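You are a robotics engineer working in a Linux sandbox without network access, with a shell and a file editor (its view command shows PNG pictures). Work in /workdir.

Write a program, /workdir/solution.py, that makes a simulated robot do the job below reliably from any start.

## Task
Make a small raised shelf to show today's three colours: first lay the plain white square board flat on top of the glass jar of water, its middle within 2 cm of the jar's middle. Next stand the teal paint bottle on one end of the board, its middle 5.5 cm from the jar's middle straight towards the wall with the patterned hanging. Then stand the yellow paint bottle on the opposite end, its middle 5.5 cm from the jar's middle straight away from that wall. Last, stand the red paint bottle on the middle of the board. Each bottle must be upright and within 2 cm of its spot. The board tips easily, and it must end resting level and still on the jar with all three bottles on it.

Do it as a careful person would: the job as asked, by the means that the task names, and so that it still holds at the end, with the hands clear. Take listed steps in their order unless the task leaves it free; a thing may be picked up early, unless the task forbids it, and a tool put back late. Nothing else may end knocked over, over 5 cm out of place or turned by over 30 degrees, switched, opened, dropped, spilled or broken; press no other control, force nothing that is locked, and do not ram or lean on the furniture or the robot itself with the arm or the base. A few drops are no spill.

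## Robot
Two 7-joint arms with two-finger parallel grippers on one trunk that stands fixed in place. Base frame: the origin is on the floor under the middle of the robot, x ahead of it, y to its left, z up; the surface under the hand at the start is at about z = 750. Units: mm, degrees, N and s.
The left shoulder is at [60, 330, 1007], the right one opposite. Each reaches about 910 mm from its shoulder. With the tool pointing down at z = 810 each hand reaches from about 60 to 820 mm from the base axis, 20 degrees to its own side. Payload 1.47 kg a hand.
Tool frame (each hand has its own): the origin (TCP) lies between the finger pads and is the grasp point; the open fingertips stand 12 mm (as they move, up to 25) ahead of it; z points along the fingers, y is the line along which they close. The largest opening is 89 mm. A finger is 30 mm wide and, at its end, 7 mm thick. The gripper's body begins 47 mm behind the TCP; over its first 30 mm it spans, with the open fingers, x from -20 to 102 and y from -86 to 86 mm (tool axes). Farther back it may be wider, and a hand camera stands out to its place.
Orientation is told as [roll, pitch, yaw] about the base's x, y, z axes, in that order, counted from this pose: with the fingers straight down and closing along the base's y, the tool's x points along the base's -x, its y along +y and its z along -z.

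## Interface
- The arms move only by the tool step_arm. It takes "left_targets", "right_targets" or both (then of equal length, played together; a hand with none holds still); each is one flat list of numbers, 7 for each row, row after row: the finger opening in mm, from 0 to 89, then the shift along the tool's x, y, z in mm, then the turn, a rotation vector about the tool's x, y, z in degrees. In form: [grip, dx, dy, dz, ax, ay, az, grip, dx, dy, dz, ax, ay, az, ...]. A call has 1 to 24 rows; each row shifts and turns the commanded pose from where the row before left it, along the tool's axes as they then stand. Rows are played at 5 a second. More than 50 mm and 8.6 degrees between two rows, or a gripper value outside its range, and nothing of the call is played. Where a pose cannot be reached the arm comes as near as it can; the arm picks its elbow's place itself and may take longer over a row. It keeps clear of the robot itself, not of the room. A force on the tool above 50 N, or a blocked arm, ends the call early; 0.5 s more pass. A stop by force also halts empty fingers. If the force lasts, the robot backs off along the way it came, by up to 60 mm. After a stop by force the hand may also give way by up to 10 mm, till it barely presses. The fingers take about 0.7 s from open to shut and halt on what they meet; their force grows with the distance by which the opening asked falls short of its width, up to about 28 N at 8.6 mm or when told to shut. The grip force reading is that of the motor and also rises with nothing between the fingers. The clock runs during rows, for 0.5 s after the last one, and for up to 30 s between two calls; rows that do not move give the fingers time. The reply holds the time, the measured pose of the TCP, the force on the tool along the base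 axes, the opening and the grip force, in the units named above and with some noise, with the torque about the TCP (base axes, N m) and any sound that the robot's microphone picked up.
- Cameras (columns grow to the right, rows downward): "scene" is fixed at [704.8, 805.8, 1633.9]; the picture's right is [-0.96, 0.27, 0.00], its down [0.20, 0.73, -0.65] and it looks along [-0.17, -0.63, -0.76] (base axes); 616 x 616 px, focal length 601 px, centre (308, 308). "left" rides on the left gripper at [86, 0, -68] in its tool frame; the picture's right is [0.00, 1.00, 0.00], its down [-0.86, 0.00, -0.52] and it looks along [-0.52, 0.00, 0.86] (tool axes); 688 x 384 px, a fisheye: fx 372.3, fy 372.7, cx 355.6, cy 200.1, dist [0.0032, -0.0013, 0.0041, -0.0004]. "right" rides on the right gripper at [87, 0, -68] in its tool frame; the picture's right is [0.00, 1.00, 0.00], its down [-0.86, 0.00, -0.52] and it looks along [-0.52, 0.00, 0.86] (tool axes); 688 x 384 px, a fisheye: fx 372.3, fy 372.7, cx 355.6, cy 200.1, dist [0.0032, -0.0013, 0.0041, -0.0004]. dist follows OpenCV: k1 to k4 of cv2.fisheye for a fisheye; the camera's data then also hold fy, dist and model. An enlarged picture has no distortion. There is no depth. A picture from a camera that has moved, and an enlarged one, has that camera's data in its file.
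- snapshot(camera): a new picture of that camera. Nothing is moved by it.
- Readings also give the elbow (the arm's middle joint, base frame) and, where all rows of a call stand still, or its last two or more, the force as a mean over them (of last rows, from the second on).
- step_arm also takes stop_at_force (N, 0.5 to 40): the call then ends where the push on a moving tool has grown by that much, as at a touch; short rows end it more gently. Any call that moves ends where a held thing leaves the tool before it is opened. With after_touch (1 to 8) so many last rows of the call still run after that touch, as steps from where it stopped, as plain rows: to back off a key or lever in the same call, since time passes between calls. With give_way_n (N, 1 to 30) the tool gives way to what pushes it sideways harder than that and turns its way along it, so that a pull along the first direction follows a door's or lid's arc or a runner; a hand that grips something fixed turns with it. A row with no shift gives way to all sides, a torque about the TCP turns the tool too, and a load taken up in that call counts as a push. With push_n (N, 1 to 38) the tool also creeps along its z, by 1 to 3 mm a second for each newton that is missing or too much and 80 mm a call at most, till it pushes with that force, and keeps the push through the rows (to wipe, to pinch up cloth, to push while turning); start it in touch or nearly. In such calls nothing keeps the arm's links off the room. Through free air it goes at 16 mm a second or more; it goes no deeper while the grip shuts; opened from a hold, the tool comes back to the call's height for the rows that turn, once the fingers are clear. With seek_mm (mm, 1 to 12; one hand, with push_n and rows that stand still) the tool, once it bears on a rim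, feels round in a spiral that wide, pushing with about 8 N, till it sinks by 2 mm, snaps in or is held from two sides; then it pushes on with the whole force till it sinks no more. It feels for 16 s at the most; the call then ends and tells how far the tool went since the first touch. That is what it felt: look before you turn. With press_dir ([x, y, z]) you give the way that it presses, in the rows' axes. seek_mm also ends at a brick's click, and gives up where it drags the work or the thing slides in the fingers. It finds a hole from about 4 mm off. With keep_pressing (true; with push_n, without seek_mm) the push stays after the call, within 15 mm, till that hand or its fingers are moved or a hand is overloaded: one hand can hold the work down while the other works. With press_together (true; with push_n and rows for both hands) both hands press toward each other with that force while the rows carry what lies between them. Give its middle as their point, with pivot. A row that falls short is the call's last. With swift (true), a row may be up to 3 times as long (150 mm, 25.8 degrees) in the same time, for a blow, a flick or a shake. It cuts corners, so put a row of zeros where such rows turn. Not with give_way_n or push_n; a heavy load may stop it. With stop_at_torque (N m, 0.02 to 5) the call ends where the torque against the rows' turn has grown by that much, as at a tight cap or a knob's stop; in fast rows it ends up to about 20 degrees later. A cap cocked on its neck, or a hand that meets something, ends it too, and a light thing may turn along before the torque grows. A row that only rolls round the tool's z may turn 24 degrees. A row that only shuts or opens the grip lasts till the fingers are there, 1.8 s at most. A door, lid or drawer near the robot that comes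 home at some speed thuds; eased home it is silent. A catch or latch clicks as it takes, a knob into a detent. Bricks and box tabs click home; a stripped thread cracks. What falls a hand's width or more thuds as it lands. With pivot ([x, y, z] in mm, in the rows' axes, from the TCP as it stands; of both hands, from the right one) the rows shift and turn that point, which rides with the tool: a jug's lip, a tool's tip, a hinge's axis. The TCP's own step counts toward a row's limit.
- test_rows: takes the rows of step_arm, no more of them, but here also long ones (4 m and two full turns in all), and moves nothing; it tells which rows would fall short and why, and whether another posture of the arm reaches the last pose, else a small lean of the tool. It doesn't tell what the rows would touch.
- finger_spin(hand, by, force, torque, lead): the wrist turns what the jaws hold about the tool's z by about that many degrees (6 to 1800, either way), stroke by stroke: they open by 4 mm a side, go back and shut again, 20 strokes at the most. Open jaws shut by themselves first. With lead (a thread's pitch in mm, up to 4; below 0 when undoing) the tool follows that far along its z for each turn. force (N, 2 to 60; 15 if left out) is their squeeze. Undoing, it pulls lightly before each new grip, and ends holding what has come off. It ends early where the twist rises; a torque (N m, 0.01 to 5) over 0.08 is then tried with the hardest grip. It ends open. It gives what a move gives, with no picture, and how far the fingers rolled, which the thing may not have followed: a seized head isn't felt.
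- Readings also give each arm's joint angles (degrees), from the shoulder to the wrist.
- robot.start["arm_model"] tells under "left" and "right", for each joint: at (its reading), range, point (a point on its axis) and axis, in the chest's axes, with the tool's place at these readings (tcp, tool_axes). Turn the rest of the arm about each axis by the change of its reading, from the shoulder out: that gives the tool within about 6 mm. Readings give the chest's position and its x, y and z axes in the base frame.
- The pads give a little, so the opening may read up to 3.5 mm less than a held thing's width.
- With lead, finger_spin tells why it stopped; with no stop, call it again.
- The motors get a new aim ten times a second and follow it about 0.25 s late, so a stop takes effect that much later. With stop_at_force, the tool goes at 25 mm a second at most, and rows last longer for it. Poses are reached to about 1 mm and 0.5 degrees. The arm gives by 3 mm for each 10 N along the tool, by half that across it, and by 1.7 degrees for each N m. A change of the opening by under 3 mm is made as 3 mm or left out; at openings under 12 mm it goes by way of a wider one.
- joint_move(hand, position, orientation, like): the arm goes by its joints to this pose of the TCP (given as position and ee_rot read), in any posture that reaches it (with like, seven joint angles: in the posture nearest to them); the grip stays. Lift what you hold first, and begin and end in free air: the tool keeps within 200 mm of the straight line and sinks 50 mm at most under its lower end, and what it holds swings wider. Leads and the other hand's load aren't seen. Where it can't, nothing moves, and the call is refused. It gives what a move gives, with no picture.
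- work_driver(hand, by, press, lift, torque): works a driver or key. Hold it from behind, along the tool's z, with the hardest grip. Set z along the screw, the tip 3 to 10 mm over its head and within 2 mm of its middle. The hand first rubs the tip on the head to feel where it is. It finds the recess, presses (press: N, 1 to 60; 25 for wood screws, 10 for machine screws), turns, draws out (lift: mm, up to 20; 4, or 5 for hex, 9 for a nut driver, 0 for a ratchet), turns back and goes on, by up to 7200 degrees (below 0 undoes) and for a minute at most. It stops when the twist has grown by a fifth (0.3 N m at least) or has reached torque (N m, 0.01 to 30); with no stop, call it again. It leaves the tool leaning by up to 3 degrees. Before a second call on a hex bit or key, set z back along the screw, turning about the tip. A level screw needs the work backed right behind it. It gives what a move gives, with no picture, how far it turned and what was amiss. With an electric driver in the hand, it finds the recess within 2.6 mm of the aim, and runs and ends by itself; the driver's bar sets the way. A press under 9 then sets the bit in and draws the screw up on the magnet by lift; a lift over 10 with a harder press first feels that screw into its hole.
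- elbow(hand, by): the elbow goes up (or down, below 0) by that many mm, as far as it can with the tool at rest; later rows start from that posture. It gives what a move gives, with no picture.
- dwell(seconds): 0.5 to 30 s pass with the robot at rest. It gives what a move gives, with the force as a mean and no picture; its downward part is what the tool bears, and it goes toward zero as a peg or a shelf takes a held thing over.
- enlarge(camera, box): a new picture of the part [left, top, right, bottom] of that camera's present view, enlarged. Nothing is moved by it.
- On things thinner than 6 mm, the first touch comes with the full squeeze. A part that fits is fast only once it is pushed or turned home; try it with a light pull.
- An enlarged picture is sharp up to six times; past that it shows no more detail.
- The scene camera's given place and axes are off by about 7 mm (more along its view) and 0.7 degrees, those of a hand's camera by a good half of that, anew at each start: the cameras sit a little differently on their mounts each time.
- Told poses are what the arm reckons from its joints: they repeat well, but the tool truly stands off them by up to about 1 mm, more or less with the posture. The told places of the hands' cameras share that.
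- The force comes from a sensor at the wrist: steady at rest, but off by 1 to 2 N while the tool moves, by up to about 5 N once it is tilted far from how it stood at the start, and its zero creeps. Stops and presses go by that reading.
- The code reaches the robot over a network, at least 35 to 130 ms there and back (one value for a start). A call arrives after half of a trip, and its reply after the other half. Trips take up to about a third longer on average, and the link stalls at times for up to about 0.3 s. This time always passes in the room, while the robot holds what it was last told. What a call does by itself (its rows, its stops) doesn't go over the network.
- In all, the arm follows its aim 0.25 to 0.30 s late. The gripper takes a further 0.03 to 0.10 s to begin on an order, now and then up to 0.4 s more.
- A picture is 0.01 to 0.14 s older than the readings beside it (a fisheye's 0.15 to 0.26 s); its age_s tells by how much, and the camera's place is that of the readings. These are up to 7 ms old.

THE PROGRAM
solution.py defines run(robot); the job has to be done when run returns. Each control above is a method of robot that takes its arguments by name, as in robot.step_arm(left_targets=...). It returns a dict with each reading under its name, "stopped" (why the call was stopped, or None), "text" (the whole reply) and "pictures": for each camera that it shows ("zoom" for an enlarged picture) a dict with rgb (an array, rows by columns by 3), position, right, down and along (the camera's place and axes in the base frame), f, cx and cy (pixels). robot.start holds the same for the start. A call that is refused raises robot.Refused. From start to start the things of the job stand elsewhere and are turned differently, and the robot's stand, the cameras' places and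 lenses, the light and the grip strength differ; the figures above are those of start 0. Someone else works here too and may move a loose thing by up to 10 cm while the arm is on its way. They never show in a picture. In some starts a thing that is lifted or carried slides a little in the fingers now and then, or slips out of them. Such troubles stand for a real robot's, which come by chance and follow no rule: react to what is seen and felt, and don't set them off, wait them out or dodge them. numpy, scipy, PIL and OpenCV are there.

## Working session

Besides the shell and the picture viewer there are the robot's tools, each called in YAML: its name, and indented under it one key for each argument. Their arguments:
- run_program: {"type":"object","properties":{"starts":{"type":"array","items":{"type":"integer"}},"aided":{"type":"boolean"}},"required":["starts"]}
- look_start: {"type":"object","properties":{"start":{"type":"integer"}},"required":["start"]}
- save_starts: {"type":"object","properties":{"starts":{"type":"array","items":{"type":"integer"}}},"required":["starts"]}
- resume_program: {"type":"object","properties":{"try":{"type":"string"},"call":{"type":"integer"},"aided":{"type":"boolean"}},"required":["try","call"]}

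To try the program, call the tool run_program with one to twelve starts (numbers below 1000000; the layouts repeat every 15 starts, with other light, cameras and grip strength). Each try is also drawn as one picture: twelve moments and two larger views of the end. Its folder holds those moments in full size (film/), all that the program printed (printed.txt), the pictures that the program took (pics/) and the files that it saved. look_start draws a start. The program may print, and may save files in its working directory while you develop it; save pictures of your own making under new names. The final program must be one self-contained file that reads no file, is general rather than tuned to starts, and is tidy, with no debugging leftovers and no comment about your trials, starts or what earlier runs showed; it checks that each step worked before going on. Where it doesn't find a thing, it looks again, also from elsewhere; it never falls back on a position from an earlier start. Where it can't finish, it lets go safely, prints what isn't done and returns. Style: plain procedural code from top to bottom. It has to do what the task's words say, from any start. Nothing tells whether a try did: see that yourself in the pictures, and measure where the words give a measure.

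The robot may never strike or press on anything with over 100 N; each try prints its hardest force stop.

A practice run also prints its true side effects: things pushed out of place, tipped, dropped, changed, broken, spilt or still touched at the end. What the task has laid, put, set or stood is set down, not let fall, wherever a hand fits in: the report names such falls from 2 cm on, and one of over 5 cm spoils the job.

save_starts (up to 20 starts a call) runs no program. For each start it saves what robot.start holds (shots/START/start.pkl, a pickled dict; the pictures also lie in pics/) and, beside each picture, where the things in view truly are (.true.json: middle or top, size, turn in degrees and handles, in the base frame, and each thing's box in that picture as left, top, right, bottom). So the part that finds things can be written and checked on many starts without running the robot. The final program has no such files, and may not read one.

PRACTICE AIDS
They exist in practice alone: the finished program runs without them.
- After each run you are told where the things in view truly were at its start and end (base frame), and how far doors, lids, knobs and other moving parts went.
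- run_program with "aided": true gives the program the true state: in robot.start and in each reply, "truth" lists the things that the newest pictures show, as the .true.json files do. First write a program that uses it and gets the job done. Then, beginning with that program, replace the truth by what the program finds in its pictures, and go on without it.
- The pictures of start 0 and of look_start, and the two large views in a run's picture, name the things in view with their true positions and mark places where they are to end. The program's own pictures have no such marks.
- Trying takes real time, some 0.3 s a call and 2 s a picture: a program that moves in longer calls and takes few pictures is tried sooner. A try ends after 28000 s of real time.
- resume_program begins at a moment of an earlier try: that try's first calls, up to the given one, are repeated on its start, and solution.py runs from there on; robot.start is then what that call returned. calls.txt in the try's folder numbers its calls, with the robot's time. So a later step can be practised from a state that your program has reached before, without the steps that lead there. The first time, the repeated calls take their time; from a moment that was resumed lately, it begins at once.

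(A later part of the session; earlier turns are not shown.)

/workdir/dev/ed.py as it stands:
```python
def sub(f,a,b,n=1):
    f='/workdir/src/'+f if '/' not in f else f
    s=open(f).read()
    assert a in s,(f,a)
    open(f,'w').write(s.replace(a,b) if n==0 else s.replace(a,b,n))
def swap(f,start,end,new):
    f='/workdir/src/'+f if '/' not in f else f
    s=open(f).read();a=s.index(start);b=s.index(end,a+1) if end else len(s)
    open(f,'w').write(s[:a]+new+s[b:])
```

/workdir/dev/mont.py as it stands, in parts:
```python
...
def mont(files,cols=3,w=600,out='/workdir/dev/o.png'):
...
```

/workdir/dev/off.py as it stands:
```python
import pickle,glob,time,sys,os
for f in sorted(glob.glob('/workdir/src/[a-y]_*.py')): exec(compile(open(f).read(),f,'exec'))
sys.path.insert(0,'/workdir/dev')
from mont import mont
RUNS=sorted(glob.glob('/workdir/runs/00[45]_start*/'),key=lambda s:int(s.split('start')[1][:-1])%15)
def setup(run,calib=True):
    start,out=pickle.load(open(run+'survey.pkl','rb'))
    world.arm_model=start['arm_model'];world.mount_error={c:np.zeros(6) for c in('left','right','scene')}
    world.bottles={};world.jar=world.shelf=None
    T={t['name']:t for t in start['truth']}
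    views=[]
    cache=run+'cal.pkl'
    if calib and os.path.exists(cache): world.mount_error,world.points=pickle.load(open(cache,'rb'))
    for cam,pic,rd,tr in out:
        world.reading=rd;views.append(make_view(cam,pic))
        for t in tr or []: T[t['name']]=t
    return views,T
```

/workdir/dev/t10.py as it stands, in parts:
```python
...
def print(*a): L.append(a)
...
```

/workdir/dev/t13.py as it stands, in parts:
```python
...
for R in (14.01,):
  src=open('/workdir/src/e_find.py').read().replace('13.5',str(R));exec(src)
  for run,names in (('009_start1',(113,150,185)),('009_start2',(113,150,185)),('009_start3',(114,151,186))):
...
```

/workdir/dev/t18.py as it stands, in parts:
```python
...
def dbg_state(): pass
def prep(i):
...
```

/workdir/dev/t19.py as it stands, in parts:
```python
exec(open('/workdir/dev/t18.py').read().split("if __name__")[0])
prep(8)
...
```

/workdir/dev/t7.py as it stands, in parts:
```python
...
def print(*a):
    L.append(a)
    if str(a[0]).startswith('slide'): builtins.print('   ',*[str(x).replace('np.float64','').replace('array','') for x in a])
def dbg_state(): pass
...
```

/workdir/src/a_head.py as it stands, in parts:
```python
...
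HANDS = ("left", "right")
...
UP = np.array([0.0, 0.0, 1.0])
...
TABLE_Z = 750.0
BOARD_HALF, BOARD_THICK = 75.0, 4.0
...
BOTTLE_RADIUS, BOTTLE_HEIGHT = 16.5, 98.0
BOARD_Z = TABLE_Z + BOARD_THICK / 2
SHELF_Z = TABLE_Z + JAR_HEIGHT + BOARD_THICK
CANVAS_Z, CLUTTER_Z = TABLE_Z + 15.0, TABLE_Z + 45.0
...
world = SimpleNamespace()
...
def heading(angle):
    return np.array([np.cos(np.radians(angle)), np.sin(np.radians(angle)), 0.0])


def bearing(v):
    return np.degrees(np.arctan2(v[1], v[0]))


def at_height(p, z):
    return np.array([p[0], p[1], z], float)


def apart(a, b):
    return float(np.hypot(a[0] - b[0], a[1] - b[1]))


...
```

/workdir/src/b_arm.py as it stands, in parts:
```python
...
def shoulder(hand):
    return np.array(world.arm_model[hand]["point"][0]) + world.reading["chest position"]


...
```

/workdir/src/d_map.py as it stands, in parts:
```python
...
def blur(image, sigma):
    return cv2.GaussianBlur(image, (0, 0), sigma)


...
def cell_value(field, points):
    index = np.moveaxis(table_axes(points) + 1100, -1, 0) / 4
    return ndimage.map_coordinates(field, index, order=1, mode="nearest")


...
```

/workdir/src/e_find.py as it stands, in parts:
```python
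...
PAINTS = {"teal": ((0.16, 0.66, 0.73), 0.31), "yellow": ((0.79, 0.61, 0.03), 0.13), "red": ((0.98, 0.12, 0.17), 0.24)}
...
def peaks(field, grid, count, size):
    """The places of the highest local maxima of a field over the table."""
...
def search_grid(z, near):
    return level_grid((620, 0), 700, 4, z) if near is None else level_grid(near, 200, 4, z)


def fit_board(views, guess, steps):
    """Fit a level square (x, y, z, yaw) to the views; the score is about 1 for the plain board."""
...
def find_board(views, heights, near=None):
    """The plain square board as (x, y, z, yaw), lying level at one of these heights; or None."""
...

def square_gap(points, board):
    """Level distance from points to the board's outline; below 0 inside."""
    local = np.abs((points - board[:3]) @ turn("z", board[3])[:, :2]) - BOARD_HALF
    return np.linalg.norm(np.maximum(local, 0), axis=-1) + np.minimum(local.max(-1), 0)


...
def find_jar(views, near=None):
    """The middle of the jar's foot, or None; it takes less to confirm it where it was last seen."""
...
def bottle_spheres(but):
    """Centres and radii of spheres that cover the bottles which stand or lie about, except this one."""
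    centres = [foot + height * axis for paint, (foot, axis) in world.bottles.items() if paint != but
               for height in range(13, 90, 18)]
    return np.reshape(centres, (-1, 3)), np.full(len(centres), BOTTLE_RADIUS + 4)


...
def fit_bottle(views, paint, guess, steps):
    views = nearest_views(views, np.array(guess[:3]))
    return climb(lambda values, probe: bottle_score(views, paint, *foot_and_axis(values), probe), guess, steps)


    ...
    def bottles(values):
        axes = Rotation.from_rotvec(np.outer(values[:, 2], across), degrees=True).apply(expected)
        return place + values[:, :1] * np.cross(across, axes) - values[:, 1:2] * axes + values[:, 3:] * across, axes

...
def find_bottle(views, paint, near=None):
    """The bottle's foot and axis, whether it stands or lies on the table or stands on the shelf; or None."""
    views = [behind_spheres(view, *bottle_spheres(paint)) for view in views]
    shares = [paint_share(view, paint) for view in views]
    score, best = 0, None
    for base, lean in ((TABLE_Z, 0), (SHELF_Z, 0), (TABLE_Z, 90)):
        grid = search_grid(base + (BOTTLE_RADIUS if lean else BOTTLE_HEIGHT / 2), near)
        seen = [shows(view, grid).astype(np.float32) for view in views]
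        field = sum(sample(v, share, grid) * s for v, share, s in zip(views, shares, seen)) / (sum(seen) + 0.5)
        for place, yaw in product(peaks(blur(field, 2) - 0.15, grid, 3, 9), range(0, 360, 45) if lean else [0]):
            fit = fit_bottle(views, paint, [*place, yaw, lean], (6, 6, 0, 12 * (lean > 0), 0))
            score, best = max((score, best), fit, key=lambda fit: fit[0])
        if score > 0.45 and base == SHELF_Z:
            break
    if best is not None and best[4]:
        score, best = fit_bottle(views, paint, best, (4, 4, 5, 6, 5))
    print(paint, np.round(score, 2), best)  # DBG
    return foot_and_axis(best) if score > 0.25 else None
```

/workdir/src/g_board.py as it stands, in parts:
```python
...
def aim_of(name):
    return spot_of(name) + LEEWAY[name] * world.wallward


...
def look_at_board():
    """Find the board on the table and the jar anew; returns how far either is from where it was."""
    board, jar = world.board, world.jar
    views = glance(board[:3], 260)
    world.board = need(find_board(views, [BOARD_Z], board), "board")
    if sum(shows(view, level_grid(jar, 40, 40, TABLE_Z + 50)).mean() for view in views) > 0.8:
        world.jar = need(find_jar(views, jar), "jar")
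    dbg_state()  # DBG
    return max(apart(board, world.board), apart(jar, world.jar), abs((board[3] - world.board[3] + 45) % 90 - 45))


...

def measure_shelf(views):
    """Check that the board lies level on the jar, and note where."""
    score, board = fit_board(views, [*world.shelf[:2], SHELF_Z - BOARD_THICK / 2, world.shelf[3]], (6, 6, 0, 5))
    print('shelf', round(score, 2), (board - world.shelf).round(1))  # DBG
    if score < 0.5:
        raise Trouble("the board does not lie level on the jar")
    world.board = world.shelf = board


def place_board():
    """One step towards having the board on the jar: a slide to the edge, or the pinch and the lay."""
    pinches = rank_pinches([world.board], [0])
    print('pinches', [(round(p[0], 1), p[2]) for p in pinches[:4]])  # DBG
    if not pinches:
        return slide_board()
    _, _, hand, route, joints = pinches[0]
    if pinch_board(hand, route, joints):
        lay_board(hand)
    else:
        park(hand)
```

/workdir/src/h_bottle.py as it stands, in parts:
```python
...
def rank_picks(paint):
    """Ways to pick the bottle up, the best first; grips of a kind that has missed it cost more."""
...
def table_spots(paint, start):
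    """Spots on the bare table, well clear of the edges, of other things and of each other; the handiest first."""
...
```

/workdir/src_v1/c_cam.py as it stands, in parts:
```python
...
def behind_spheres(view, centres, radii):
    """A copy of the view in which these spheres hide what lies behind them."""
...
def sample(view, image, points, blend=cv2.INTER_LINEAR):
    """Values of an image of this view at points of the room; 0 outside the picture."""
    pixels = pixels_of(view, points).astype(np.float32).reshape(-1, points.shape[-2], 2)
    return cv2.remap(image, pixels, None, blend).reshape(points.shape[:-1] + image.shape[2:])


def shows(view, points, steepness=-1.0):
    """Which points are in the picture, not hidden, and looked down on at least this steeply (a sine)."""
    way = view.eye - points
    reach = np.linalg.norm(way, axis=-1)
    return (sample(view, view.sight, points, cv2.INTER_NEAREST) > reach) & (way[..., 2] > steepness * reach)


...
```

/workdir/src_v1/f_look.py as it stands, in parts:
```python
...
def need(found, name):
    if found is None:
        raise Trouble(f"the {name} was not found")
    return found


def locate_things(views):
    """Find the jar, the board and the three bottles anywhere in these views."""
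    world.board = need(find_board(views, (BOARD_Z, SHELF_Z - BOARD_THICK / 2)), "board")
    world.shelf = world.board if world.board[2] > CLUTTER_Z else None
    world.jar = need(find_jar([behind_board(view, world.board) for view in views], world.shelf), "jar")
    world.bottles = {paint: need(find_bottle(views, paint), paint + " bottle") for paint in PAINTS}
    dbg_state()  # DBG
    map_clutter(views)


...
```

View /workdir/dev/o.png

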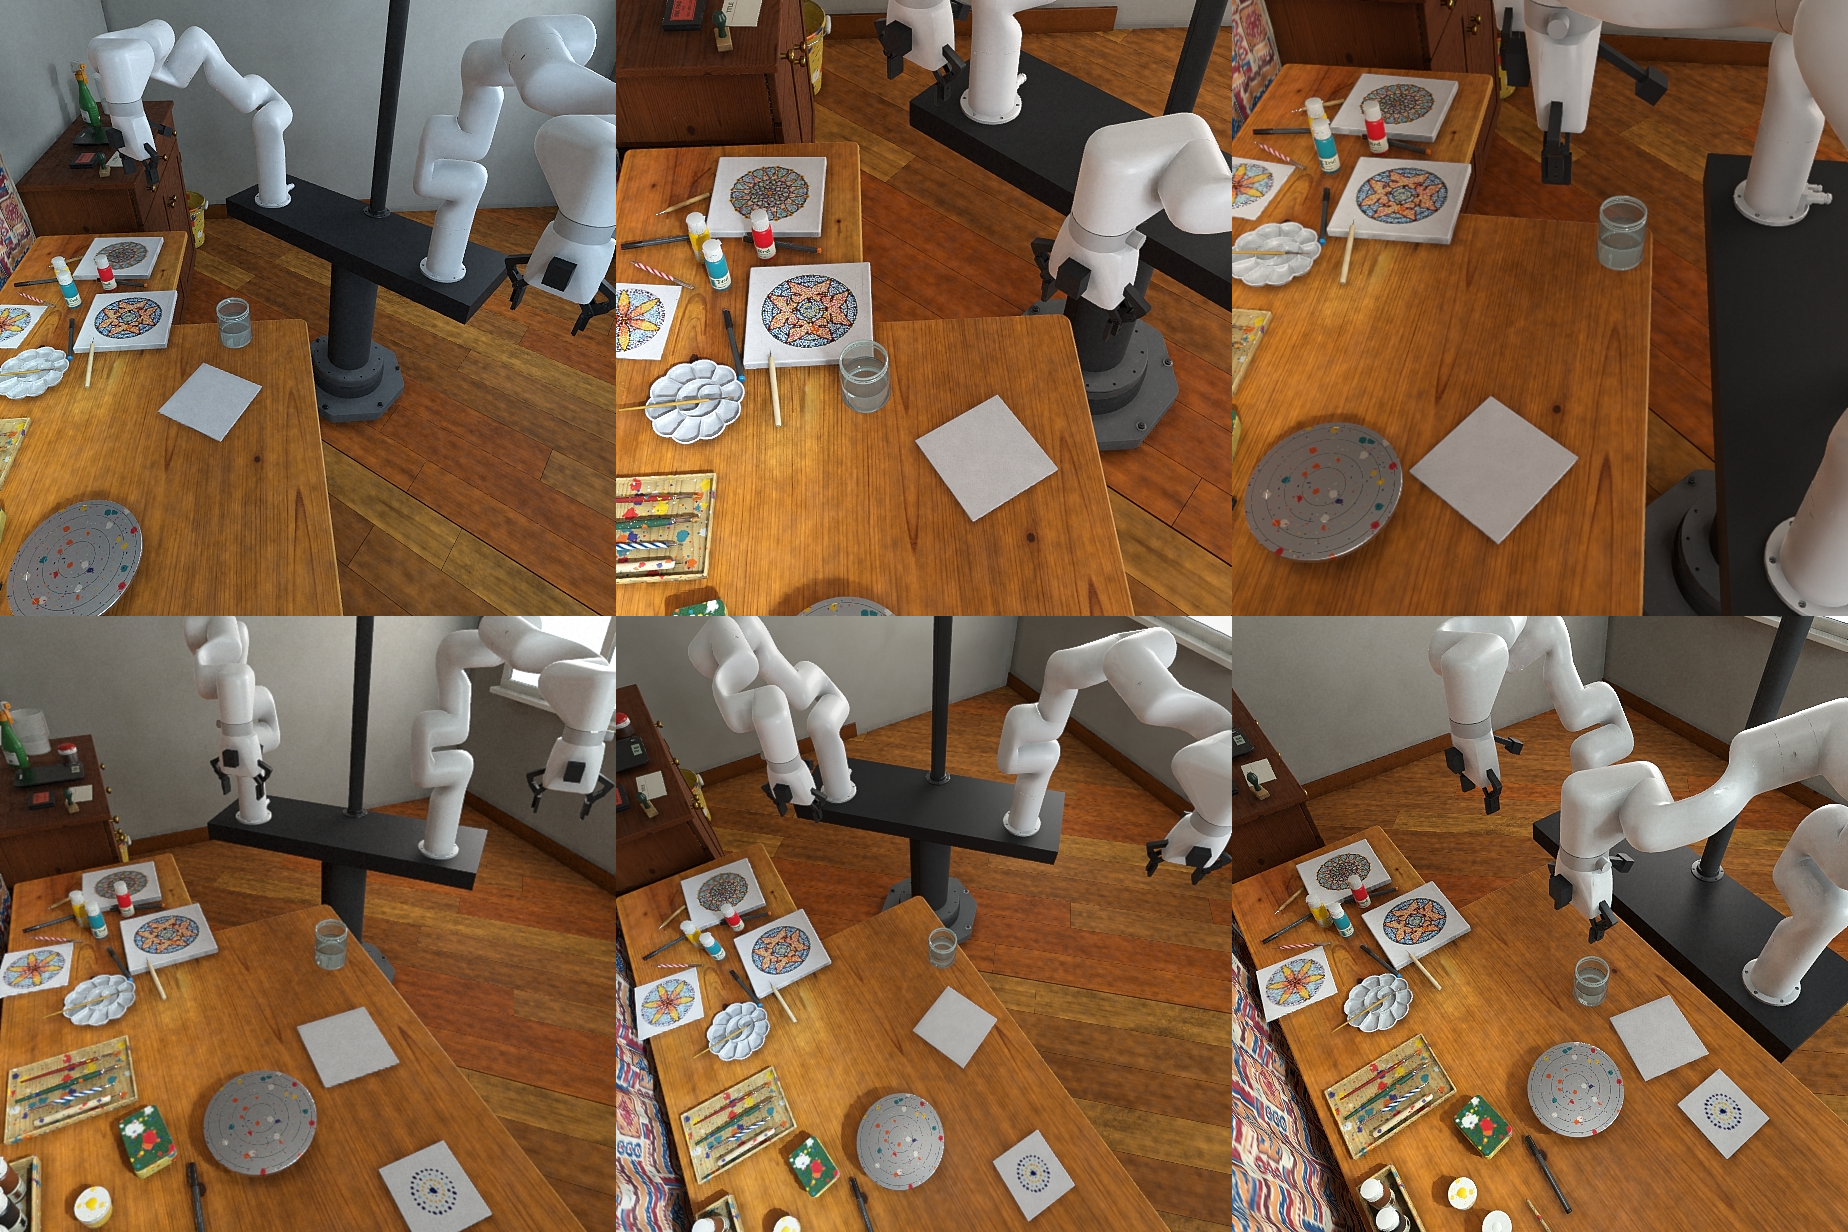

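```bash
cd /workdir && python3 - <<'EOF'
exec(open('/workdir/dev/ed.py').read())
# shelf fit
swap('g_board.py','def measure_shelf(views):','def place_board():','''def measure_shelf(views):
    """Check that the board lies level on the jar, and note where."""
    world.board = world.shelf = need(fit_shelf(views), "level board on the jar")


''')
sub('e_find.py','def square_gap(points, board):','''def fit_shelf(views):
    """The board, if it still lies level on the jar about where it was; or None."""
    views = [behind_spheres(view, *bottle_spheres(None)) for view in views]
    score, board = fit_board(views, [*world.shelf[:2], SHELF_Z - BOARD_THICK / 2, world.shelf[3]], (6, 6, 0, 5))
    print('shelf', round(score, 2), (board - world.shelf).round(1))  # DBG
    return board if score > 0.4 else None


def square_gap(points, board):''')
sub('f_look.py','''    world.board = need(find_board(views, (BOARD_Z, SHELF_Z - BOARD_THICK / 2)), "board")
''','''    world.board = None if world.shelf is None else fit_shelf(views)
    if world.board is None:
        world.board = need(find_board(views, (BOARD_Z, SHELF_Z - BOARD_THICK / 2)), "board")
''')
sub('g_board.py','''        world.jar = need(find_jar(views, jar), "jar")
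    dbg_state()  # DBG
    return max(apart(board''','''        seen = find_jar(views, jar)
        world.jar = jar if seen is None else seen
    dbg_state()  # DBG
    return max(apart(board''')
swap('e_find.py','    score, best = 0, None\n    for base, lean','    if best is not None and best[4]','''    score, best = 0, None
    for base, lean in ((TABLE_Z, 0), (SHELF_Z, 0), (CANVAS_Z, 0), (TABLE_Z, 90), (CANVAS_Z, 90)):
        grid = search_grid(base + (BOTTLE_RADIUS if lean else BOTTLE_HEIGHT / 2), near)
        seen = [shows(view, grid).astype(np.float32) for view in views]
        field = sum(sample(v, share, grid) * s for v, share, s in zip(views, shares, seen)) / (sum(seen) + 0.5)
        for place, yaw in product(peaks(blur(field, 2) - 0.15, grid, 3, 9), range(0, 360, 45) if lean else [0]):
            match, values = fit_bottle(views, paint, [*place, yaw, lean], (6, 6, 0, 12 * (lean > 0), 0))
            if match > score * (1.15 if base == CANVAS_Z else 1):
                score, best = match, values
        if score > 0.45 and base == CANVAS_Z:
            break
''')
sub('e_find.py','"""The bottle\'s foot and axis, whether it stands or lies on the table or stands on the shelf; or None."""','"""The bottle\'s foot and axis, whether it stands or lies, on the table, a canvas or the shelf; or None."""')
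EOF
cat dev/t10.py; sed -n 1,200p runs/010_start9/log.txt | grep -v '^   plan\|^enter' | cut -c1-220
```

```text
exec(open('/workdir/dev/off.py').read())
np.set_printoptions(precision=1,suppress=True,linewidth=200)
import builtins
L=[]
def print(*a): L.append(a)
_fb=fit_bottle
F=[]
def fit_bottle(*a):
    r=_fb(*a);F.append(r);return r
for run in RUNS[int(sys.argv[1])::2]:
    views,T=setup(run);t=time.time();s=run[-8:]
    for c in PAINTS:
        F.clear();f=find_bottle(views[1:],c);tr=at_height(T[c+' paint bottle']['centre'],750)
        other=max([r[0] for r in F if apart(r[1],tr)>25 or abs(r[1][2]-799)>10]+[0])
        s+=f" {c[0]} {L[-1][1]}/{other:.2f} {(f[0]-tr)[:2]}" if f is not None else f' no{c} {max(r[0] for r in F):.2f}'
    builtins.print(s,round(time.time()-t))
wall 2815.0 2909 [  7. 278.]
corner 0.281 1.33
board 1.03 [448.  245.2 752.   56.8]
jar [0.96, 0.71, 0.4, 0.39]
teal 0.78 [ 840.4 -328.5  799.     0.     0. ]
yellow 0.45 [ 870.5 -392.5  799.     0.     0. ]
red 0.75 [ 768.1 -392.5  799.     0.     0. ]
   err board [-1.   1.2  0. ] -0 t0 jar [1. 0.] t [3.4 0.5 0. ] y [ 1.5 -0.5  0. ] r [3.1 0.5 0. ]
== board 57.1
pinches []
slide paths 32 pinches [((7.5), 'right', ([195.,  35.])), ((7.6), 'right', ([220.,  35.])), ((7.9), 'right', ([195.,  35.]))]
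slide [187. 478.] [203. 195.] [195.  35.] 33 3.5184851490768967
  views 1 call 48 t 91.7 real 198 ['scene', 'left']
board 1.12 [449.2 244.4 752.  -33.2]
   err board [0.2 0.4 0. ] -0 t0 jar [1. 0.] t [3.4 0.5 0. ] y [ 1.5 -0.5  0. ] r [3.1 0.5 0. ]
  felt -0.1 [-0.1, 0.6, 1.0]
slid None [-0.3, 1.9, 3.3]
   truth board [449.0, 244.0, 752.0] -> [460.0, -195.0, 752.0] tilt 0 call 59
  views 2 call 60 t 121.5 real 222 ['scene', 'left']
board 1.1 [ 460.3 -194.5  752.     0. ]
jar [1.03, 0.23, 0.13]
   err board [0.3 0.5 0. ] 0 t0 jar [0.1 1.6] t [3.4 0.5 0. ] y [ 1.5 -0.5  0. ] r [3.1 0.5 0. ]
== board 124.6
pinches [((4.3), 'right'), ((4.4), 'right'), ((4.7), 'right'), ((4.7), 'right')]
  views 3 call 67 t 131.9 real 232 ['scene', 'right']
board 0.89 [ 460.3 -195.7  752.    90. ]
   err board [ 0.3 -0.7  0. ] 0 t0 jar [0.1 1.6] t [3.4 0.5 0. ] y [ 1.5 -0.5  0. ] r [3.1 0.5 0. ]
   truth board [460.0, -195.0, 752.0] -> [312.0, -157.0, 876.0] tilt 0 call 76
  views 4 call 78 t 152.6 real 251 ['scene', 'left', 'right']
held board 0.62 [-0.6  5.1  0.   1.8]
board 0.62 [ 312.1 -152.3  876.3   42. ]
jar [0.73, 0.25, 0.11, 0.08]
   err board [0.1 4.7 0.3] 2 t0 jar [-0.3  1.1] t [3.4 0.5 0. ] y [ 1.5 -0.5  0. ] r [3.1 0.5 0. ]
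  felt 0.2 [0.0, 0.4, -0.5]
   truth board [312.0, -157.0, 876.0] -> [311.0, -163.0, 844.0] tilt 0 call 82
  views 5 call 84 t 159.3 real 262 ['scene', 'left', 'right']
held board 0.75 [ 0.6  0.   0.  -2. ]
jar [0.67, 0.22, 0.15, 0.12]
   err board [0.1 5.1 0.6] -0 t0 jar [-0.3  1.6] t [3.4 0.5 0. ] y [ 1.5 -0.5  0. ] r [3.1 0.5 0. ]
  views 6 call 91 t 167.8 real 271 ['scene', 'left', 'right']
shelf 0.7 [-1.5 -1.5 -0.6  0. ]
== teal 173.3
confirm teal 1.56 [-3.2 -0.4  0. ]
   err board [-1.4  3.6  0. ] -0 t0 jar [-0.3  1.6] t [0.2 0.1 0. ] y [ 1.5 -0.5  0. ] r [3.1 0.5 0. ]
confirm teal 1.38 [-3.2 -0.6  0. ]
   err board [-1.4  3.6  0. ] -0 t0 jar [-0.3  1.6] t [ 0.2 -0.1  0. ] y [ 1.5 -0.5  0. ] r [3.1 0.5 0. ]
grip 30.4 70 55 198.3
   STOP 104 stopped in row 7 (right hand): the held thing left the tool; the commanded pose is now the measured one
carry stopped stopped in row 7 (right hand): the held thing left the tool; the commanded pose is now the measured one 0.0 [ 828.8 -320.8  952.2] 200.1
Trying again: the teal bottle slipped out of the fingers.
   truth teal [837.0, -329.0, 793.0] -> [897.0, -294.0, 768.0] tilt 88 call 110
board 0.9 [ 311.2 -162.   844.    41.2]
jar [1.04, 0.13, 0.12, 0.11]
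teal 0.52 [ 902.5 -292.4  767.2    2.7   95.5]
yellow 0.59 [ 872.4 -389.4  799.     0.     0. ]
red 0.73 [ 768.1 -392.5  799.     0.     0. ]
   err board [0.2 1.  0. ] 0 t0 jar [0.2 1.5] t [-0.5  1.3 -0.2] y [3.4 2.6 0. ] r [3.1 0.5 0. ]
== teal 267.4
Trying again: no hand can move the teal bottle.
board 0.85 [ 311.2 -162.   844.    40.8]
jar [1.06, 0.11, 0.11]
teal 0.51 [ 902.7 -292.4  767.2    2.7   96. ]
yellow 0.63 [ 872.7 -390.   799.     0.     0. ]
red 0.73 [ 768.1 -392.5  799.     0.     0. ]
   err board [0.2 1.  0. ] -0 t0 jar [0.8 1.5] t [-0.3  1.3 -0.1] y [3.7 2.  0. ] r [3.1 0.5 0. ]
== teal 348.5
Trying again: no hand can move the teal bottle.
board 0.83 [ 312.  -162.   844.    41.2]
jar [1.05, 0.17, 0.16, 0.12]
teal 0.51 [ 903.7 -292.6  766.5    2.4   95.5]
yellow 0.58 [ 873. -390.  799.    0.    0.]
red 0.76 [ 768.1 -392.5  799.     0.     0. ]
   err board [1. 1. 0.] 0 t0 jar [0.1 1.2] t [ 0.7  1.1 -0.9] y [4. 2. 0.] r [3.1 0.5 0. ]
== teal 433.2
Trying again: no hand can move the teal bottle.
board 0.84 [ 311.2 -162.   844.    40.8]
jar [1.07, 0.15, 0.15, 0.14]
teal 0.52 [ 903.7 -292.4  766.5    3.3   96. ]
yellow 0.58 [ 873.6 -390.   799.     0.     0. ]
red 0.73 [ 768.1 -392.5  799.     0.     0. ]
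   err board [0.2 1.  0. ] -0 t0 jar [0.2 1.5] t [ 0.7  1.3 -0.9] y [4.6 2.  0. ] r [3.1 0.5 0. ]
== teal 518.4
Trying again: no hand can move the teal bottle.
board 0.85 [ 311.2 -162.   844.    40.8]
jar [1.04, 0.16, 0.12, 0.1]
teal 0.52 [ 904.  -292.4  766.5    2.7   95. ]
yellow 0.57 [ 873.3 -390.   799.     0.     0. ]
red 0.74 [ 768.1 -392.5  799.     0.     0. ]
   err board [0.2 1.  0. ] -0 t0 jar [0.8 1.5] t [ 1.   1.3 -1. ] y [4.3 2.  0. ] r [3.1 0.5 0. ]
== teal 601.8
Trying again: no hand can move the teal bottle.
```

```bash
cd /workdir && cat > dev/t20.py <<'EOF'
__name__='x'
exec(open('/workdir/dev/t18.py').read())
ims=[]
for i in range(len(RUNS)):
    prep(i)
    g=at_height((0,0),750)+np.stack([*np.meshgrid(np.arange(1150,-50,-2.),np.arange(700,-900,-2.),indexing='ij'),np.zeros((600,800))],-1)
    c=cell_value(world.to_clutter,g);t=cell_value(world.to_table,g)
    im=np.zeros((600,800,3),np.uint8);im[t<1]=(80,140,200);im[c<1]=(100,100,100);im[(c>55)&(t<1)]=(120,200,240)
    P=lambda p:(int((700-p[1])/2),int((1150-p[0])/2))
    for p,(f,a) in world.bottles.items(): cv2.circle(im,P(f),8,{'teal':(200,200,0),'yellow':(0,255,255),'red':(0,0,255)}[p],-1)
    cv2.circle(im,P(world.jar),19,(255,255,255),-1);cv2.circle(im,P(world.jar),53,(255,255,255),1)
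    for h in HANDS:
        for r in (0,600,720,830): cv2.circle(im,P(shoulder(h)),max(r//2,5),(0,255,0),1)
    for s in table_spots('teal',world.bottles['teal'][0]): cv2.circle(im,P(s),6,(255,0,255),-1)
    cv2.putText(im,f'{i} {RUNS[i][-8:]}',(5,25),0,1,(0,255,0),2)
    ims.append(im)
    builtins.print(i,RUNS[i][-9:],[round(apart(f,shoulder('right'))) for f,a in world.bottles.values()],world.bay_depth)
mont(ims,4,500)
EOF
export OMP_NUM_THREADS=1; time python3 dev/t20.py
```

```text
0 4_start0/ [724, 705, 627] 312
1 _start16/ [762, 740, 667] 310
2 _start17/ [727, 708, 631] 316
3 _start18/ [760, 738, 664] 304
4 _start19/ [690, 676, 594] 314
5 _start20/ [779, 813, 708] 310
6 _start21/ [732, 720, 635] 324
7 _start22/ [725, 706, 629] 312
8 _start23/ [778, 812, 710] 320
9 _start24/ [778, 811, 708] 320
10 _start25/ [785, 811, 706] 330
11 _start26/ [764, 748, 667] 314
12 _start27/ [762, 746, 665] 324
13 _start14/ [731, 767, 668] 286
real	5m25.448s
user	5m24.262s
sys	0m4.296s
```

View /workdir/dev/o.png

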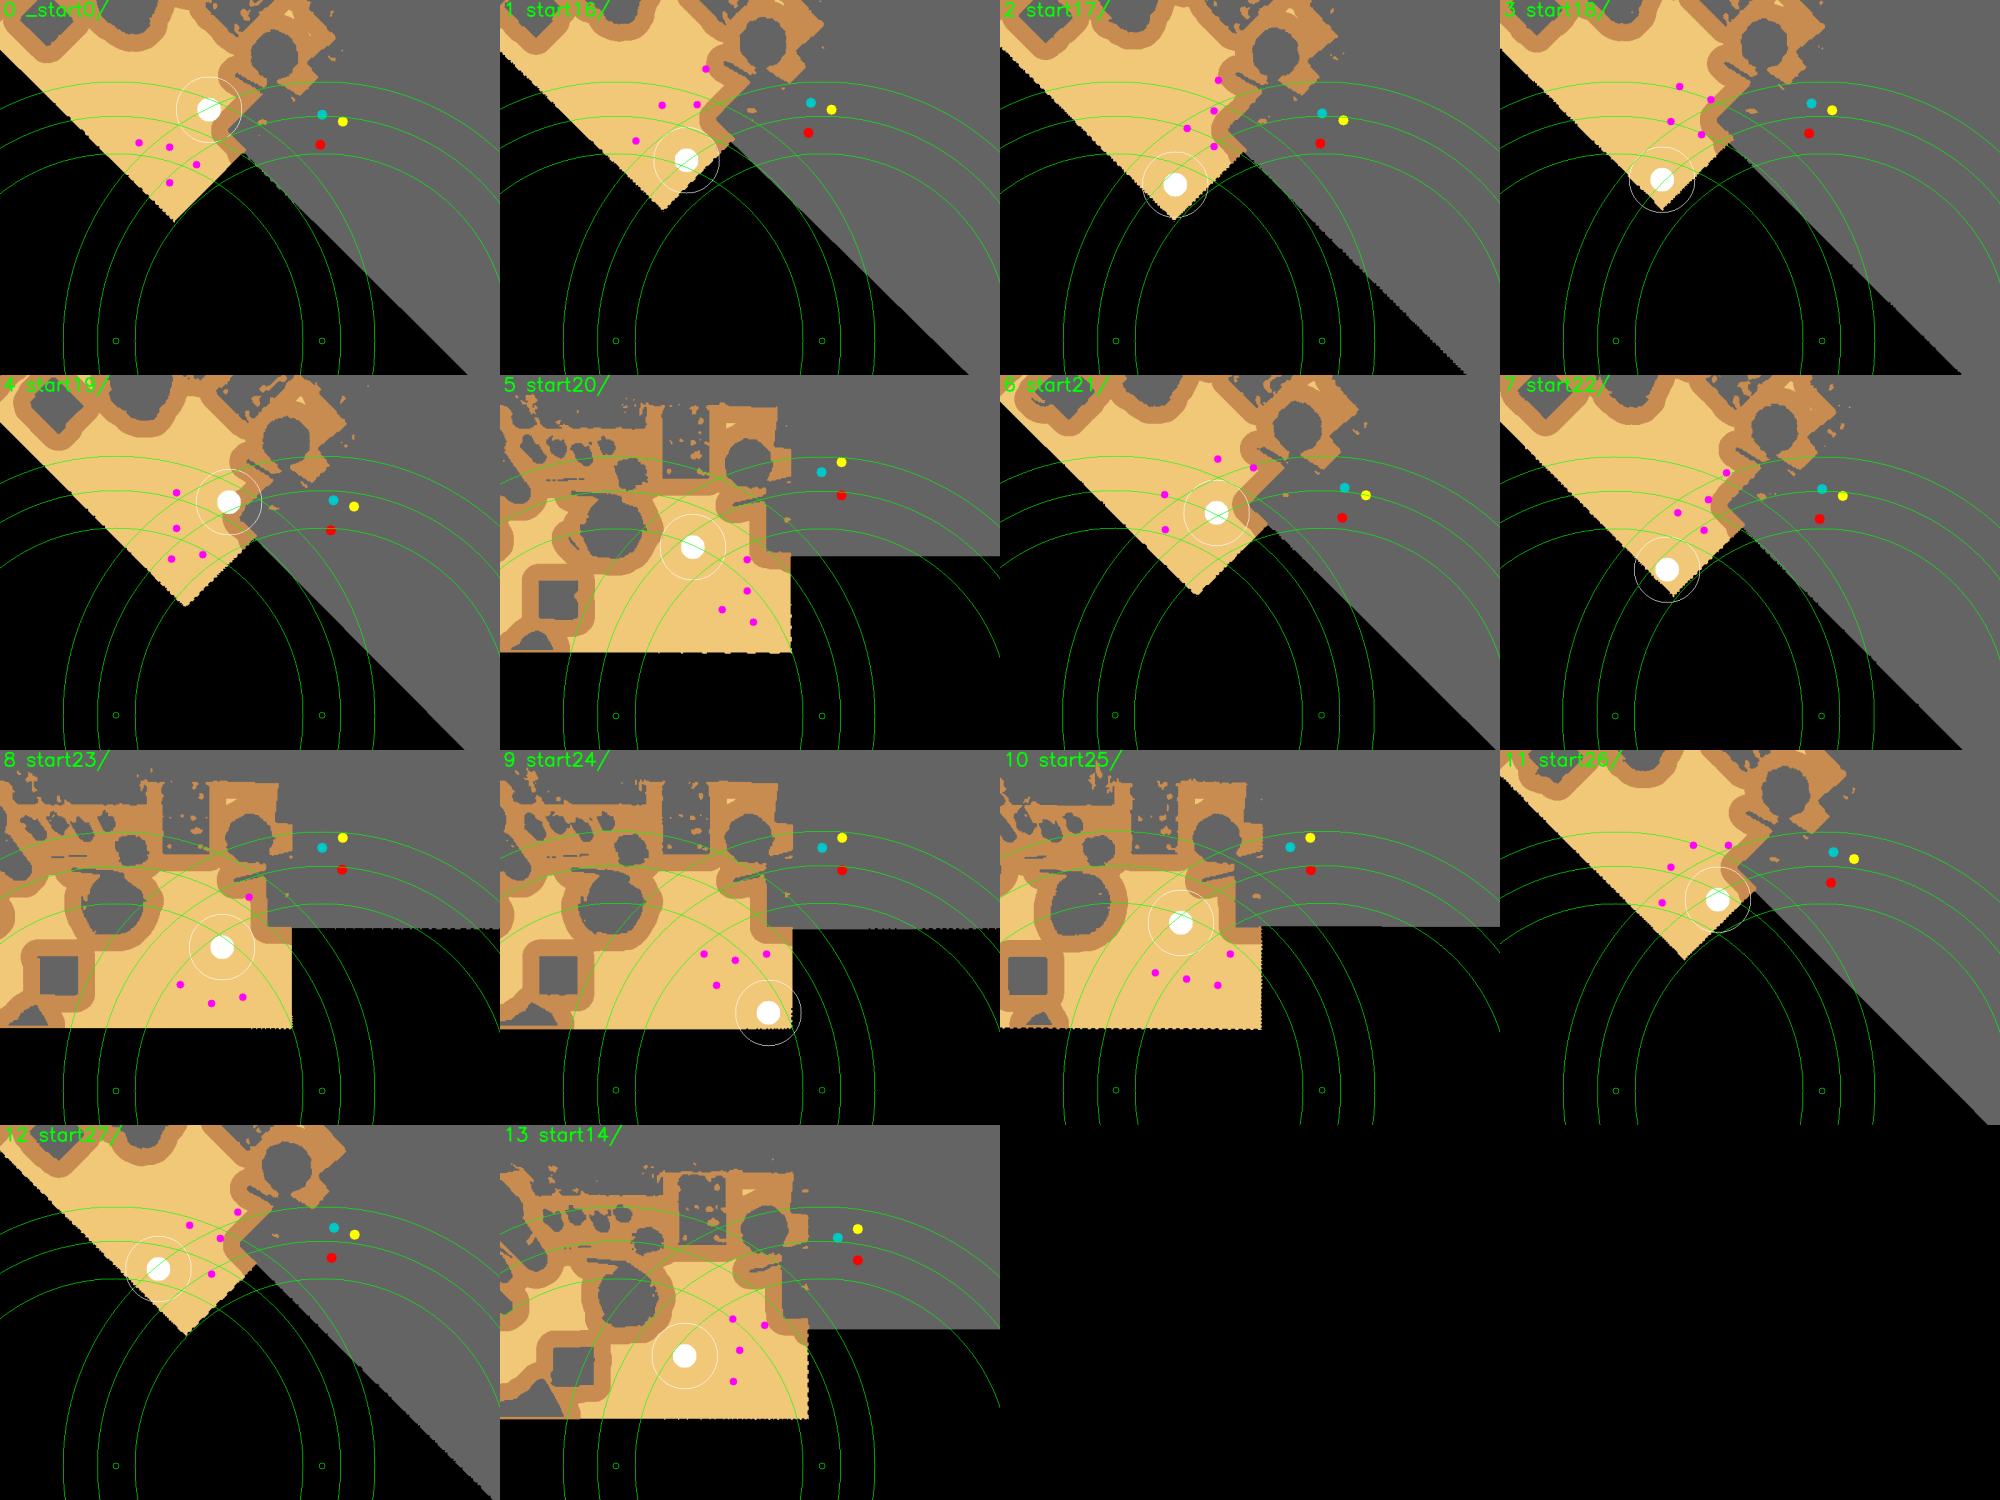

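```bash
cd /workdir && grep -h 'plan ' runs/0{08,09,10}_*/log.txt | awk '{$1=$1};1' | cut -c1-100 | tail -40; cat > dev/t21.py <<'EOF'
__name__='x'
exec(open('/workdir/dev/t18.py').read())
def fall(rng,B,p):
    while 1:
        yaw=rng.uniform(-180,180);ax=heading(yaw);foot=at_height(B[p][0],LYING_Z)+rng.uniform(0,25)*ax+heading(yaw+90)*rng.normal(0,20)
        if all(apart(foot+h*ax,f)>35 for q,(f,_) in world.bottles.items() if q!=p for h in (0,25,50,75,98)): return foot,ax
if sys.argv[0].endswith('t21.py'):
  rng=np.random.default_rng(int(sys.argv[2]))
  for i in map(int,sys.argv[3:]):
    prep(i);B=dict(world.bottles)
    for n in range(int(sys.argv[1])):
        p=list(PAINTS)[n%3];world.bottles=dict(B)
        for q in list(PAINTS)[:n%3]: world.bottles[q]=aim_of(q),UP
        foot,ax=world.bottles[p]=fall(rng,B,p);t=time.time()
        mid=foot+49*ax-shoulder('right')
        a=rank_picks(p);t=time.time()-t;b=''
        if not a:
            world.bottles={p:(foot,ax)};b=len(rank_picks(p))
        builtins.print(i,p,'r',round(np.hypot(*mid[:2])),'rel',round((bearing(ax)-bearing(mid)+180)%360-180),len(a),b,[(k.kind,round(k.cost,1),round(np.degrees(np.arcsin(k.route[2][1][:,2]@ax)))) for k in a[:2]],round(t),flush=True)
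EOF
export OMP_NUM_THREADS=1; (python3 dev/t21.py 12 1 1 2 > /tmp/a.txt &  python3 dev/t21.py 12 2 5 13 > /tmp/b.txt; wait); cat /tmp/a.txt /tmp/b.txt | sed 's/np.float64//g'
```

```text
plan right (54, 55) 3.1 2.3
plan right (94, 25) 3.8 5.0
plan right (94, 40) 3.8 3.5
plan right (94, 55) 3.9 5.7
plan right (94, 40) 4.0 3.6
plan right (94, 55) 4.0 5.7
plan right (62, 55) 2.6 6.5
plan right (62, 55) 2.7 6.4
plan right (94, 70) 4.9 7.4
plan right (94, 70) 5.0 6.8
plan right (94, 40) 3.9 6.5
plan right (94, 25) 3.9 5.6
plan right (94, 40) 4.1 4.0
plan right (62, 40) 2.2 7.5
plan right (94, 55) 4.2 5.7
plan right (94, 55) 4.2 5.7
plan right (62, 40) 2.4 6.4
plan right (62, 55) 2.8 5.7
plan right (62, 55) 2.8 6.0
plan right (94, 70) 5.1 6.5
plan right (94, 40) 4.7 1.4
plan right (94, 40) 4.8 1.6
plan right (94, 55) 4.9 1.8
plan right (62, 55) 3.1 1.8
plan right (94, 55) 5.0 1.9
plan right (62, 55) 3.3 1.9
plan right (94, 70) 5.5 1.9
plan right (62, 25) 3.6 2.1
plan right (62, 40) 3.6 2.1
plan right (94, 25) 5.6 2.7
plan right (94, 70) 5.8 2.0
plan right (62, 40) 4.0 2.5
plan right (94, 25) 6.1 2.6
plan right (54, 55) 3.6 1.8
plan right (54, 25) 3.7 2.4
plan right (54, 55) 3.7 1.9
plan right (54, 40) 3.8 2.3
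plan right (62, 25) 4.5 2.8
plan right (54, 40) 4.2 2.7
plan right (54, 25) 4.6 3.0
1 teal r 835 rel 1 31  [((0, 0), (5.9), 40), ((0, 0), (6.1), 40)] 2
1 yellow r 683 rel 163 48  [((0, 0), (5.0), -10), ((0, 0), (5.3), -10)] 3
1 red r 638 rel 110 249  [((0, 0), (1.7), -10), ((0, 0), (1.9), -25)] 6
1 teal r 787 rel -59 0 69 [] 1
1 yellow r 790 rel -13 84  [((0, 0), (2.8), 40), ((0, 0), (2.9), 40)] 2
1 red r 650 rel -106 202  [((0, 0), (1.7), 10), ((0, 0), (1.8), -10)] 3
1 teal r 793 rel -78 0 64 [] 1
1 yellow r 676 rel 167 18  [((-22, 0), (7.1), -10), ((-22, 0), (7.3), -10)] 2
1 red r 679 rel -80 185  [((0, 0), (1.9), 10), ((0, 0), (2.0), 25)] 3
1 teal r 708 rel -138 0 139 [] 1
1 yellow r 786 rel 39 36  [((0, 0), (4.5), 25), ((0, 0), (4.7), 25)] 2
1 red r 727 rel 6 156  [((0, 0), (1.9), 25), ((0, 0), (2.0), 25)] 3
2 teal r 783 rel 48 36  [((-22, 0), (5.2), 25), ((-22, 0), (5.3), 10)] 1
2 yellow r 721 rel -75 111  [((0, 0), (3.7), 25), ((0, 0), (3.7), 40)] 2
2 red r 699 rel 4 159  [((0, 0), (1.9), 25), ((0, 0), (2.0), 10)] 4
2 teal r 695 rel 110 42  [((0, 0), (2.5), -40), ((0, 0), (2.8), -25)] 2
2 yellow r 683 rel -100 129  [((0, 0), (2.1), -10), ((0, 0), (2.3), -25)] 3
2 red r 580 rel -146 225  [((0, 0), (1.8), -10), ((0, 0), (1.8), 10)] 4
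2 teal r 689 rel 132 48  [((22, 0), (5.9), -40), ((0, 0), (6.4), -55)] 2
2 yellow r 641 rel -173 42  [((-22, 0), (6.1), -40), ((-22, 0), (6.2), -40)] 2
2 red r 613 rel 115 257  [((0, 0), (1.9), -10), ((0, 0), (1.9), -25)] 5
2 teal r 797 rel 48 30  [((-22, 0), (5.3), 25), ((-22, 0), (5.4), 25)] 1
2 yellow r 674 rel -116 147  [((0, 0), (2.0), -10), ((0, 0), (2.0), -10)] 3
2 red r 690 rel -26 171  [((0, 0), (2.0), 25), ((0, 0), (2.0), 10)] 3
5 teal r 776 rel -82 3  [((0, 25), (10.2), 48), ((0, 25), (10.6), 48)] 1
5 yellow r 778 rel -138 6  [((0, 0), (4.9), -55), ((0, 0), (5.2), -55)] 1
5 red r 700 rel -103 162  [((0, 0), (2.3), -25), ((0, 0), (2.6), -25)] 3
5 teal r 820 rel 53 22  [((-22, 0), (6.1), 25), ((-22, 0), (6.3), 25)] 1
5 yellow r 878 rel -19 1  [((0, 0), (9.2), 40)] 1
5 red r 764 rel 49 86  [((0, 0), (2.6), 40), ((0, 0), (2.8), 40)] 2
5 teal r 831 rel -38 6  [((0, 0), (5.7), 55), ((0, 0), (6.1), 55)] 1
5 yellow r 882 rel 7 4  [((-22, 0), (10.6), 40), ((-22, 0), (11.0), 40)] 1
5 red r 781 rel -57 72  [((0, 0), (4.5), 55), ((0, 0), (4.6), 40)] 2
5 teal r 826 rel 67 12  [((-22, 0), (7.4), 25), ((-22, 0), (7.6), 25)] 1
5 yellow r 821 rel -98 13  [((22, 0), (9.5), -10), ((0, -45), (9.6), -35)] 1
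5 red r 663 rel 127 192  [((0, 0), (1.9), -10), ((0, 0), (1.9), -10)] 4
13 teal r 798 rel 11 0 108 [] 1
13 yellow r 845 rel -15 35  [((0, 0), (5.0), 40), ((0, 0), (5.3), 40)] 1
13 red r 641 rel 124 213  [((0, 0), (1.9), -10), ((0, 0), (2.0), -10)] 4
13 teal r 790 rel -51 3  [((0, 0), (8.1), 55), ((0, 0), (8.4), 55)] 1
13 yellow r 747 rel -131 21  [((0, -25), (8.2), -9), ((0, -25), (8.5), -9)] 1
13 red r 741 rel -7 156  [((0, 0), (2.1), 25), ((0, 0), (2.3), 25)] 3
13 teal r 818 rel -37 17  [((0, 0), (4.5), 55), ((0, 0), (5.1), 55)] 1
13 yellow r 769 rel 100 69  [((-22, 0), (5.0), -25), ((-22, 0), (5.1), -10)] 2
13 red r 649 rel -104 198  [((0, 0), (1.9), 10), ((0, 0), (2.0), 10)] 3
13 teal r 658 rel -170 89  [((0, 0), (3.6), -55), ((0, 0), (3.6), -55)] 3
13 yellow r 831 rel -10 48  [((0, 0), (3.9), 40), ((0, 0), (4.6), 40)] 1
13 red r 739 rel 10 156  [((0, 0), (2.1), 25), ((0, 0), (2.2), 25)] 3
```

```bash
cd /workdir && for r in runs/009_* runs/010_*; do echo $r; grep -h '^grip\|^in hand\|^carry st' $r/log.txt | cut -c1-70 | tr '\n' ';' | sed 's/  */ /g'; echo; done
```

```text
runs/009_start1
grip 29.7 73 40 184.3;in hand teal 0.78 [-10.5 74.2 2.8 1.1];in hand teal 0.71 [-12.2 78. -1. 0.5];grip 28.7 73 40 240.2;in hand yellow 0.69 [-9.8 72. 0.4 -0.8];in hand yellow 0.64 [-10.1 71.5 0. -0.8];grip 29.7 70 55 305.4;in hand red 0.77 [-10.9 71.2 1.4 0.7];in hand red 0.79 [-10.9 70.6 -1. 0.8];
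runs/009_start2
grip 30.4 59 25 176.5;in hand teal 0.61 [-1.2 60.2 4.2 0.8];in hand teal 0.58 [-1.2 60.7 -1.6 1.2];grip 31.1 58 40 232.0;in hand yellow 0.51 [-2.4 58.8 -1. -1.8];in hand yellow 0.33 [-1.6 58.5 -1.6 -3.3];grip 30.1 99 25 293.9;in hand red 0.53 [-2.3 99.1 1.4 -0.1];in hand red 0.61 [ -2.8 100. -1.4 -0.4];
runs/009_start3
grip 29.5 73 40 177.4;in hand teal 0.68 [-9.3 74.5 -0.4 1.8];in hand teal 0.67 [-9. 73.9 0.6 0.7];grip 30.0 75 25 231.5;in hand yellow 0.75 [-3.8 73. -0.4 1.7];in hand yellow 0.61 [-3.3 73.8 -2.2 1.6];grip 30.5 70 55 294.7;in hand red 0.75 [-9.4 68.8 -1.2 2.2];in hand red 0.43 [-8. 69.5 -1.4 3.7];
runs/010_start10
grip 29.9 70 55 193.8;in hand teal 0.79 [-10.5 70.3 -0.6 1.6];in hand teal 0.62 [-9.3 70.3 0.6 1.4];grip 28.1 99 40 248.7;in hand yellow 0.46 [-4.2 97.9 -0.6 1.5];in hand yellow 0.53 [-3.9 97.9 -0.4 1.2];grip 29.9 75 25 316.1;in hand red 0.51 [-4.8 74.8 -1.4 0.5];in hand red 0.48 [-5. 75.4 2.4 1.1];
runs/010_start4

runs/010_start5
grip 30.4 70 55 194.6;in hand teal 0.93 [-10.6 70.8 -0.4 1.9];in hand teal 0.64 [-11.2 71.2 -0.4 1.5];grip 27.3 99 40 249.6;in hand yellow 0.42 [-5.8 99. -0.4 4.3];in hand yellow 0.63 [-6.6 99.2 -0.4 2.9];grip 29.2 75 25 315.1;in hand red 0.59 [-4.2 74.8 2.4 -0.1];in hand red 0.47 [-4. 74.8 1. -0.2];
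runs/010_start6
grip 28.7 73 40 246.8;in hand teal 0.84 [-12.4 76.3 -1.6 2.8];in hand teal 0.73 [-10.4 77.8 2.2 4. ];grip 30.0 73 40 307.2;in hand yellow 0.67 [-10.6 71.5 -0.6 1.7];in hand yellow 0.62 [-10.4 73.9 0.2 6.5];grip 30.4 99 40 376.2;in hand red 0.85 [-6.5 98.8 0. 1.7];in hand red 0.7 [ -7.7 100.6 -0.8 5.2];
runs/010_start7
grip 30.8 59 25 312.4;in hand teal 0.75 [-0.8 59.4 2. 0.1];in hand teal 0.71 [-0.4 60.4 0.4 0.4];grip 31.3 58 40 374.9;in hand yellow 0.54 [-1.8 57.7 -0.6 0.4];in hand yellow 0.59 [-0.4 58. -2. 1.1];grip 30.4 99 40 445.2;carry stopped stopped in row 6 (right hand): the held thing left the t;grip 28.1 99 40 549.9;in hand red 0.51 [-6.6 99.5 -1. 2.1];in hand red 0.57 [ -5.8 100. -1.6 2. ];
runs/010_start9
grip 30.4 70 55 198.3;carry stopped stopped in row 7 (right hand): the held thing left the t;
```

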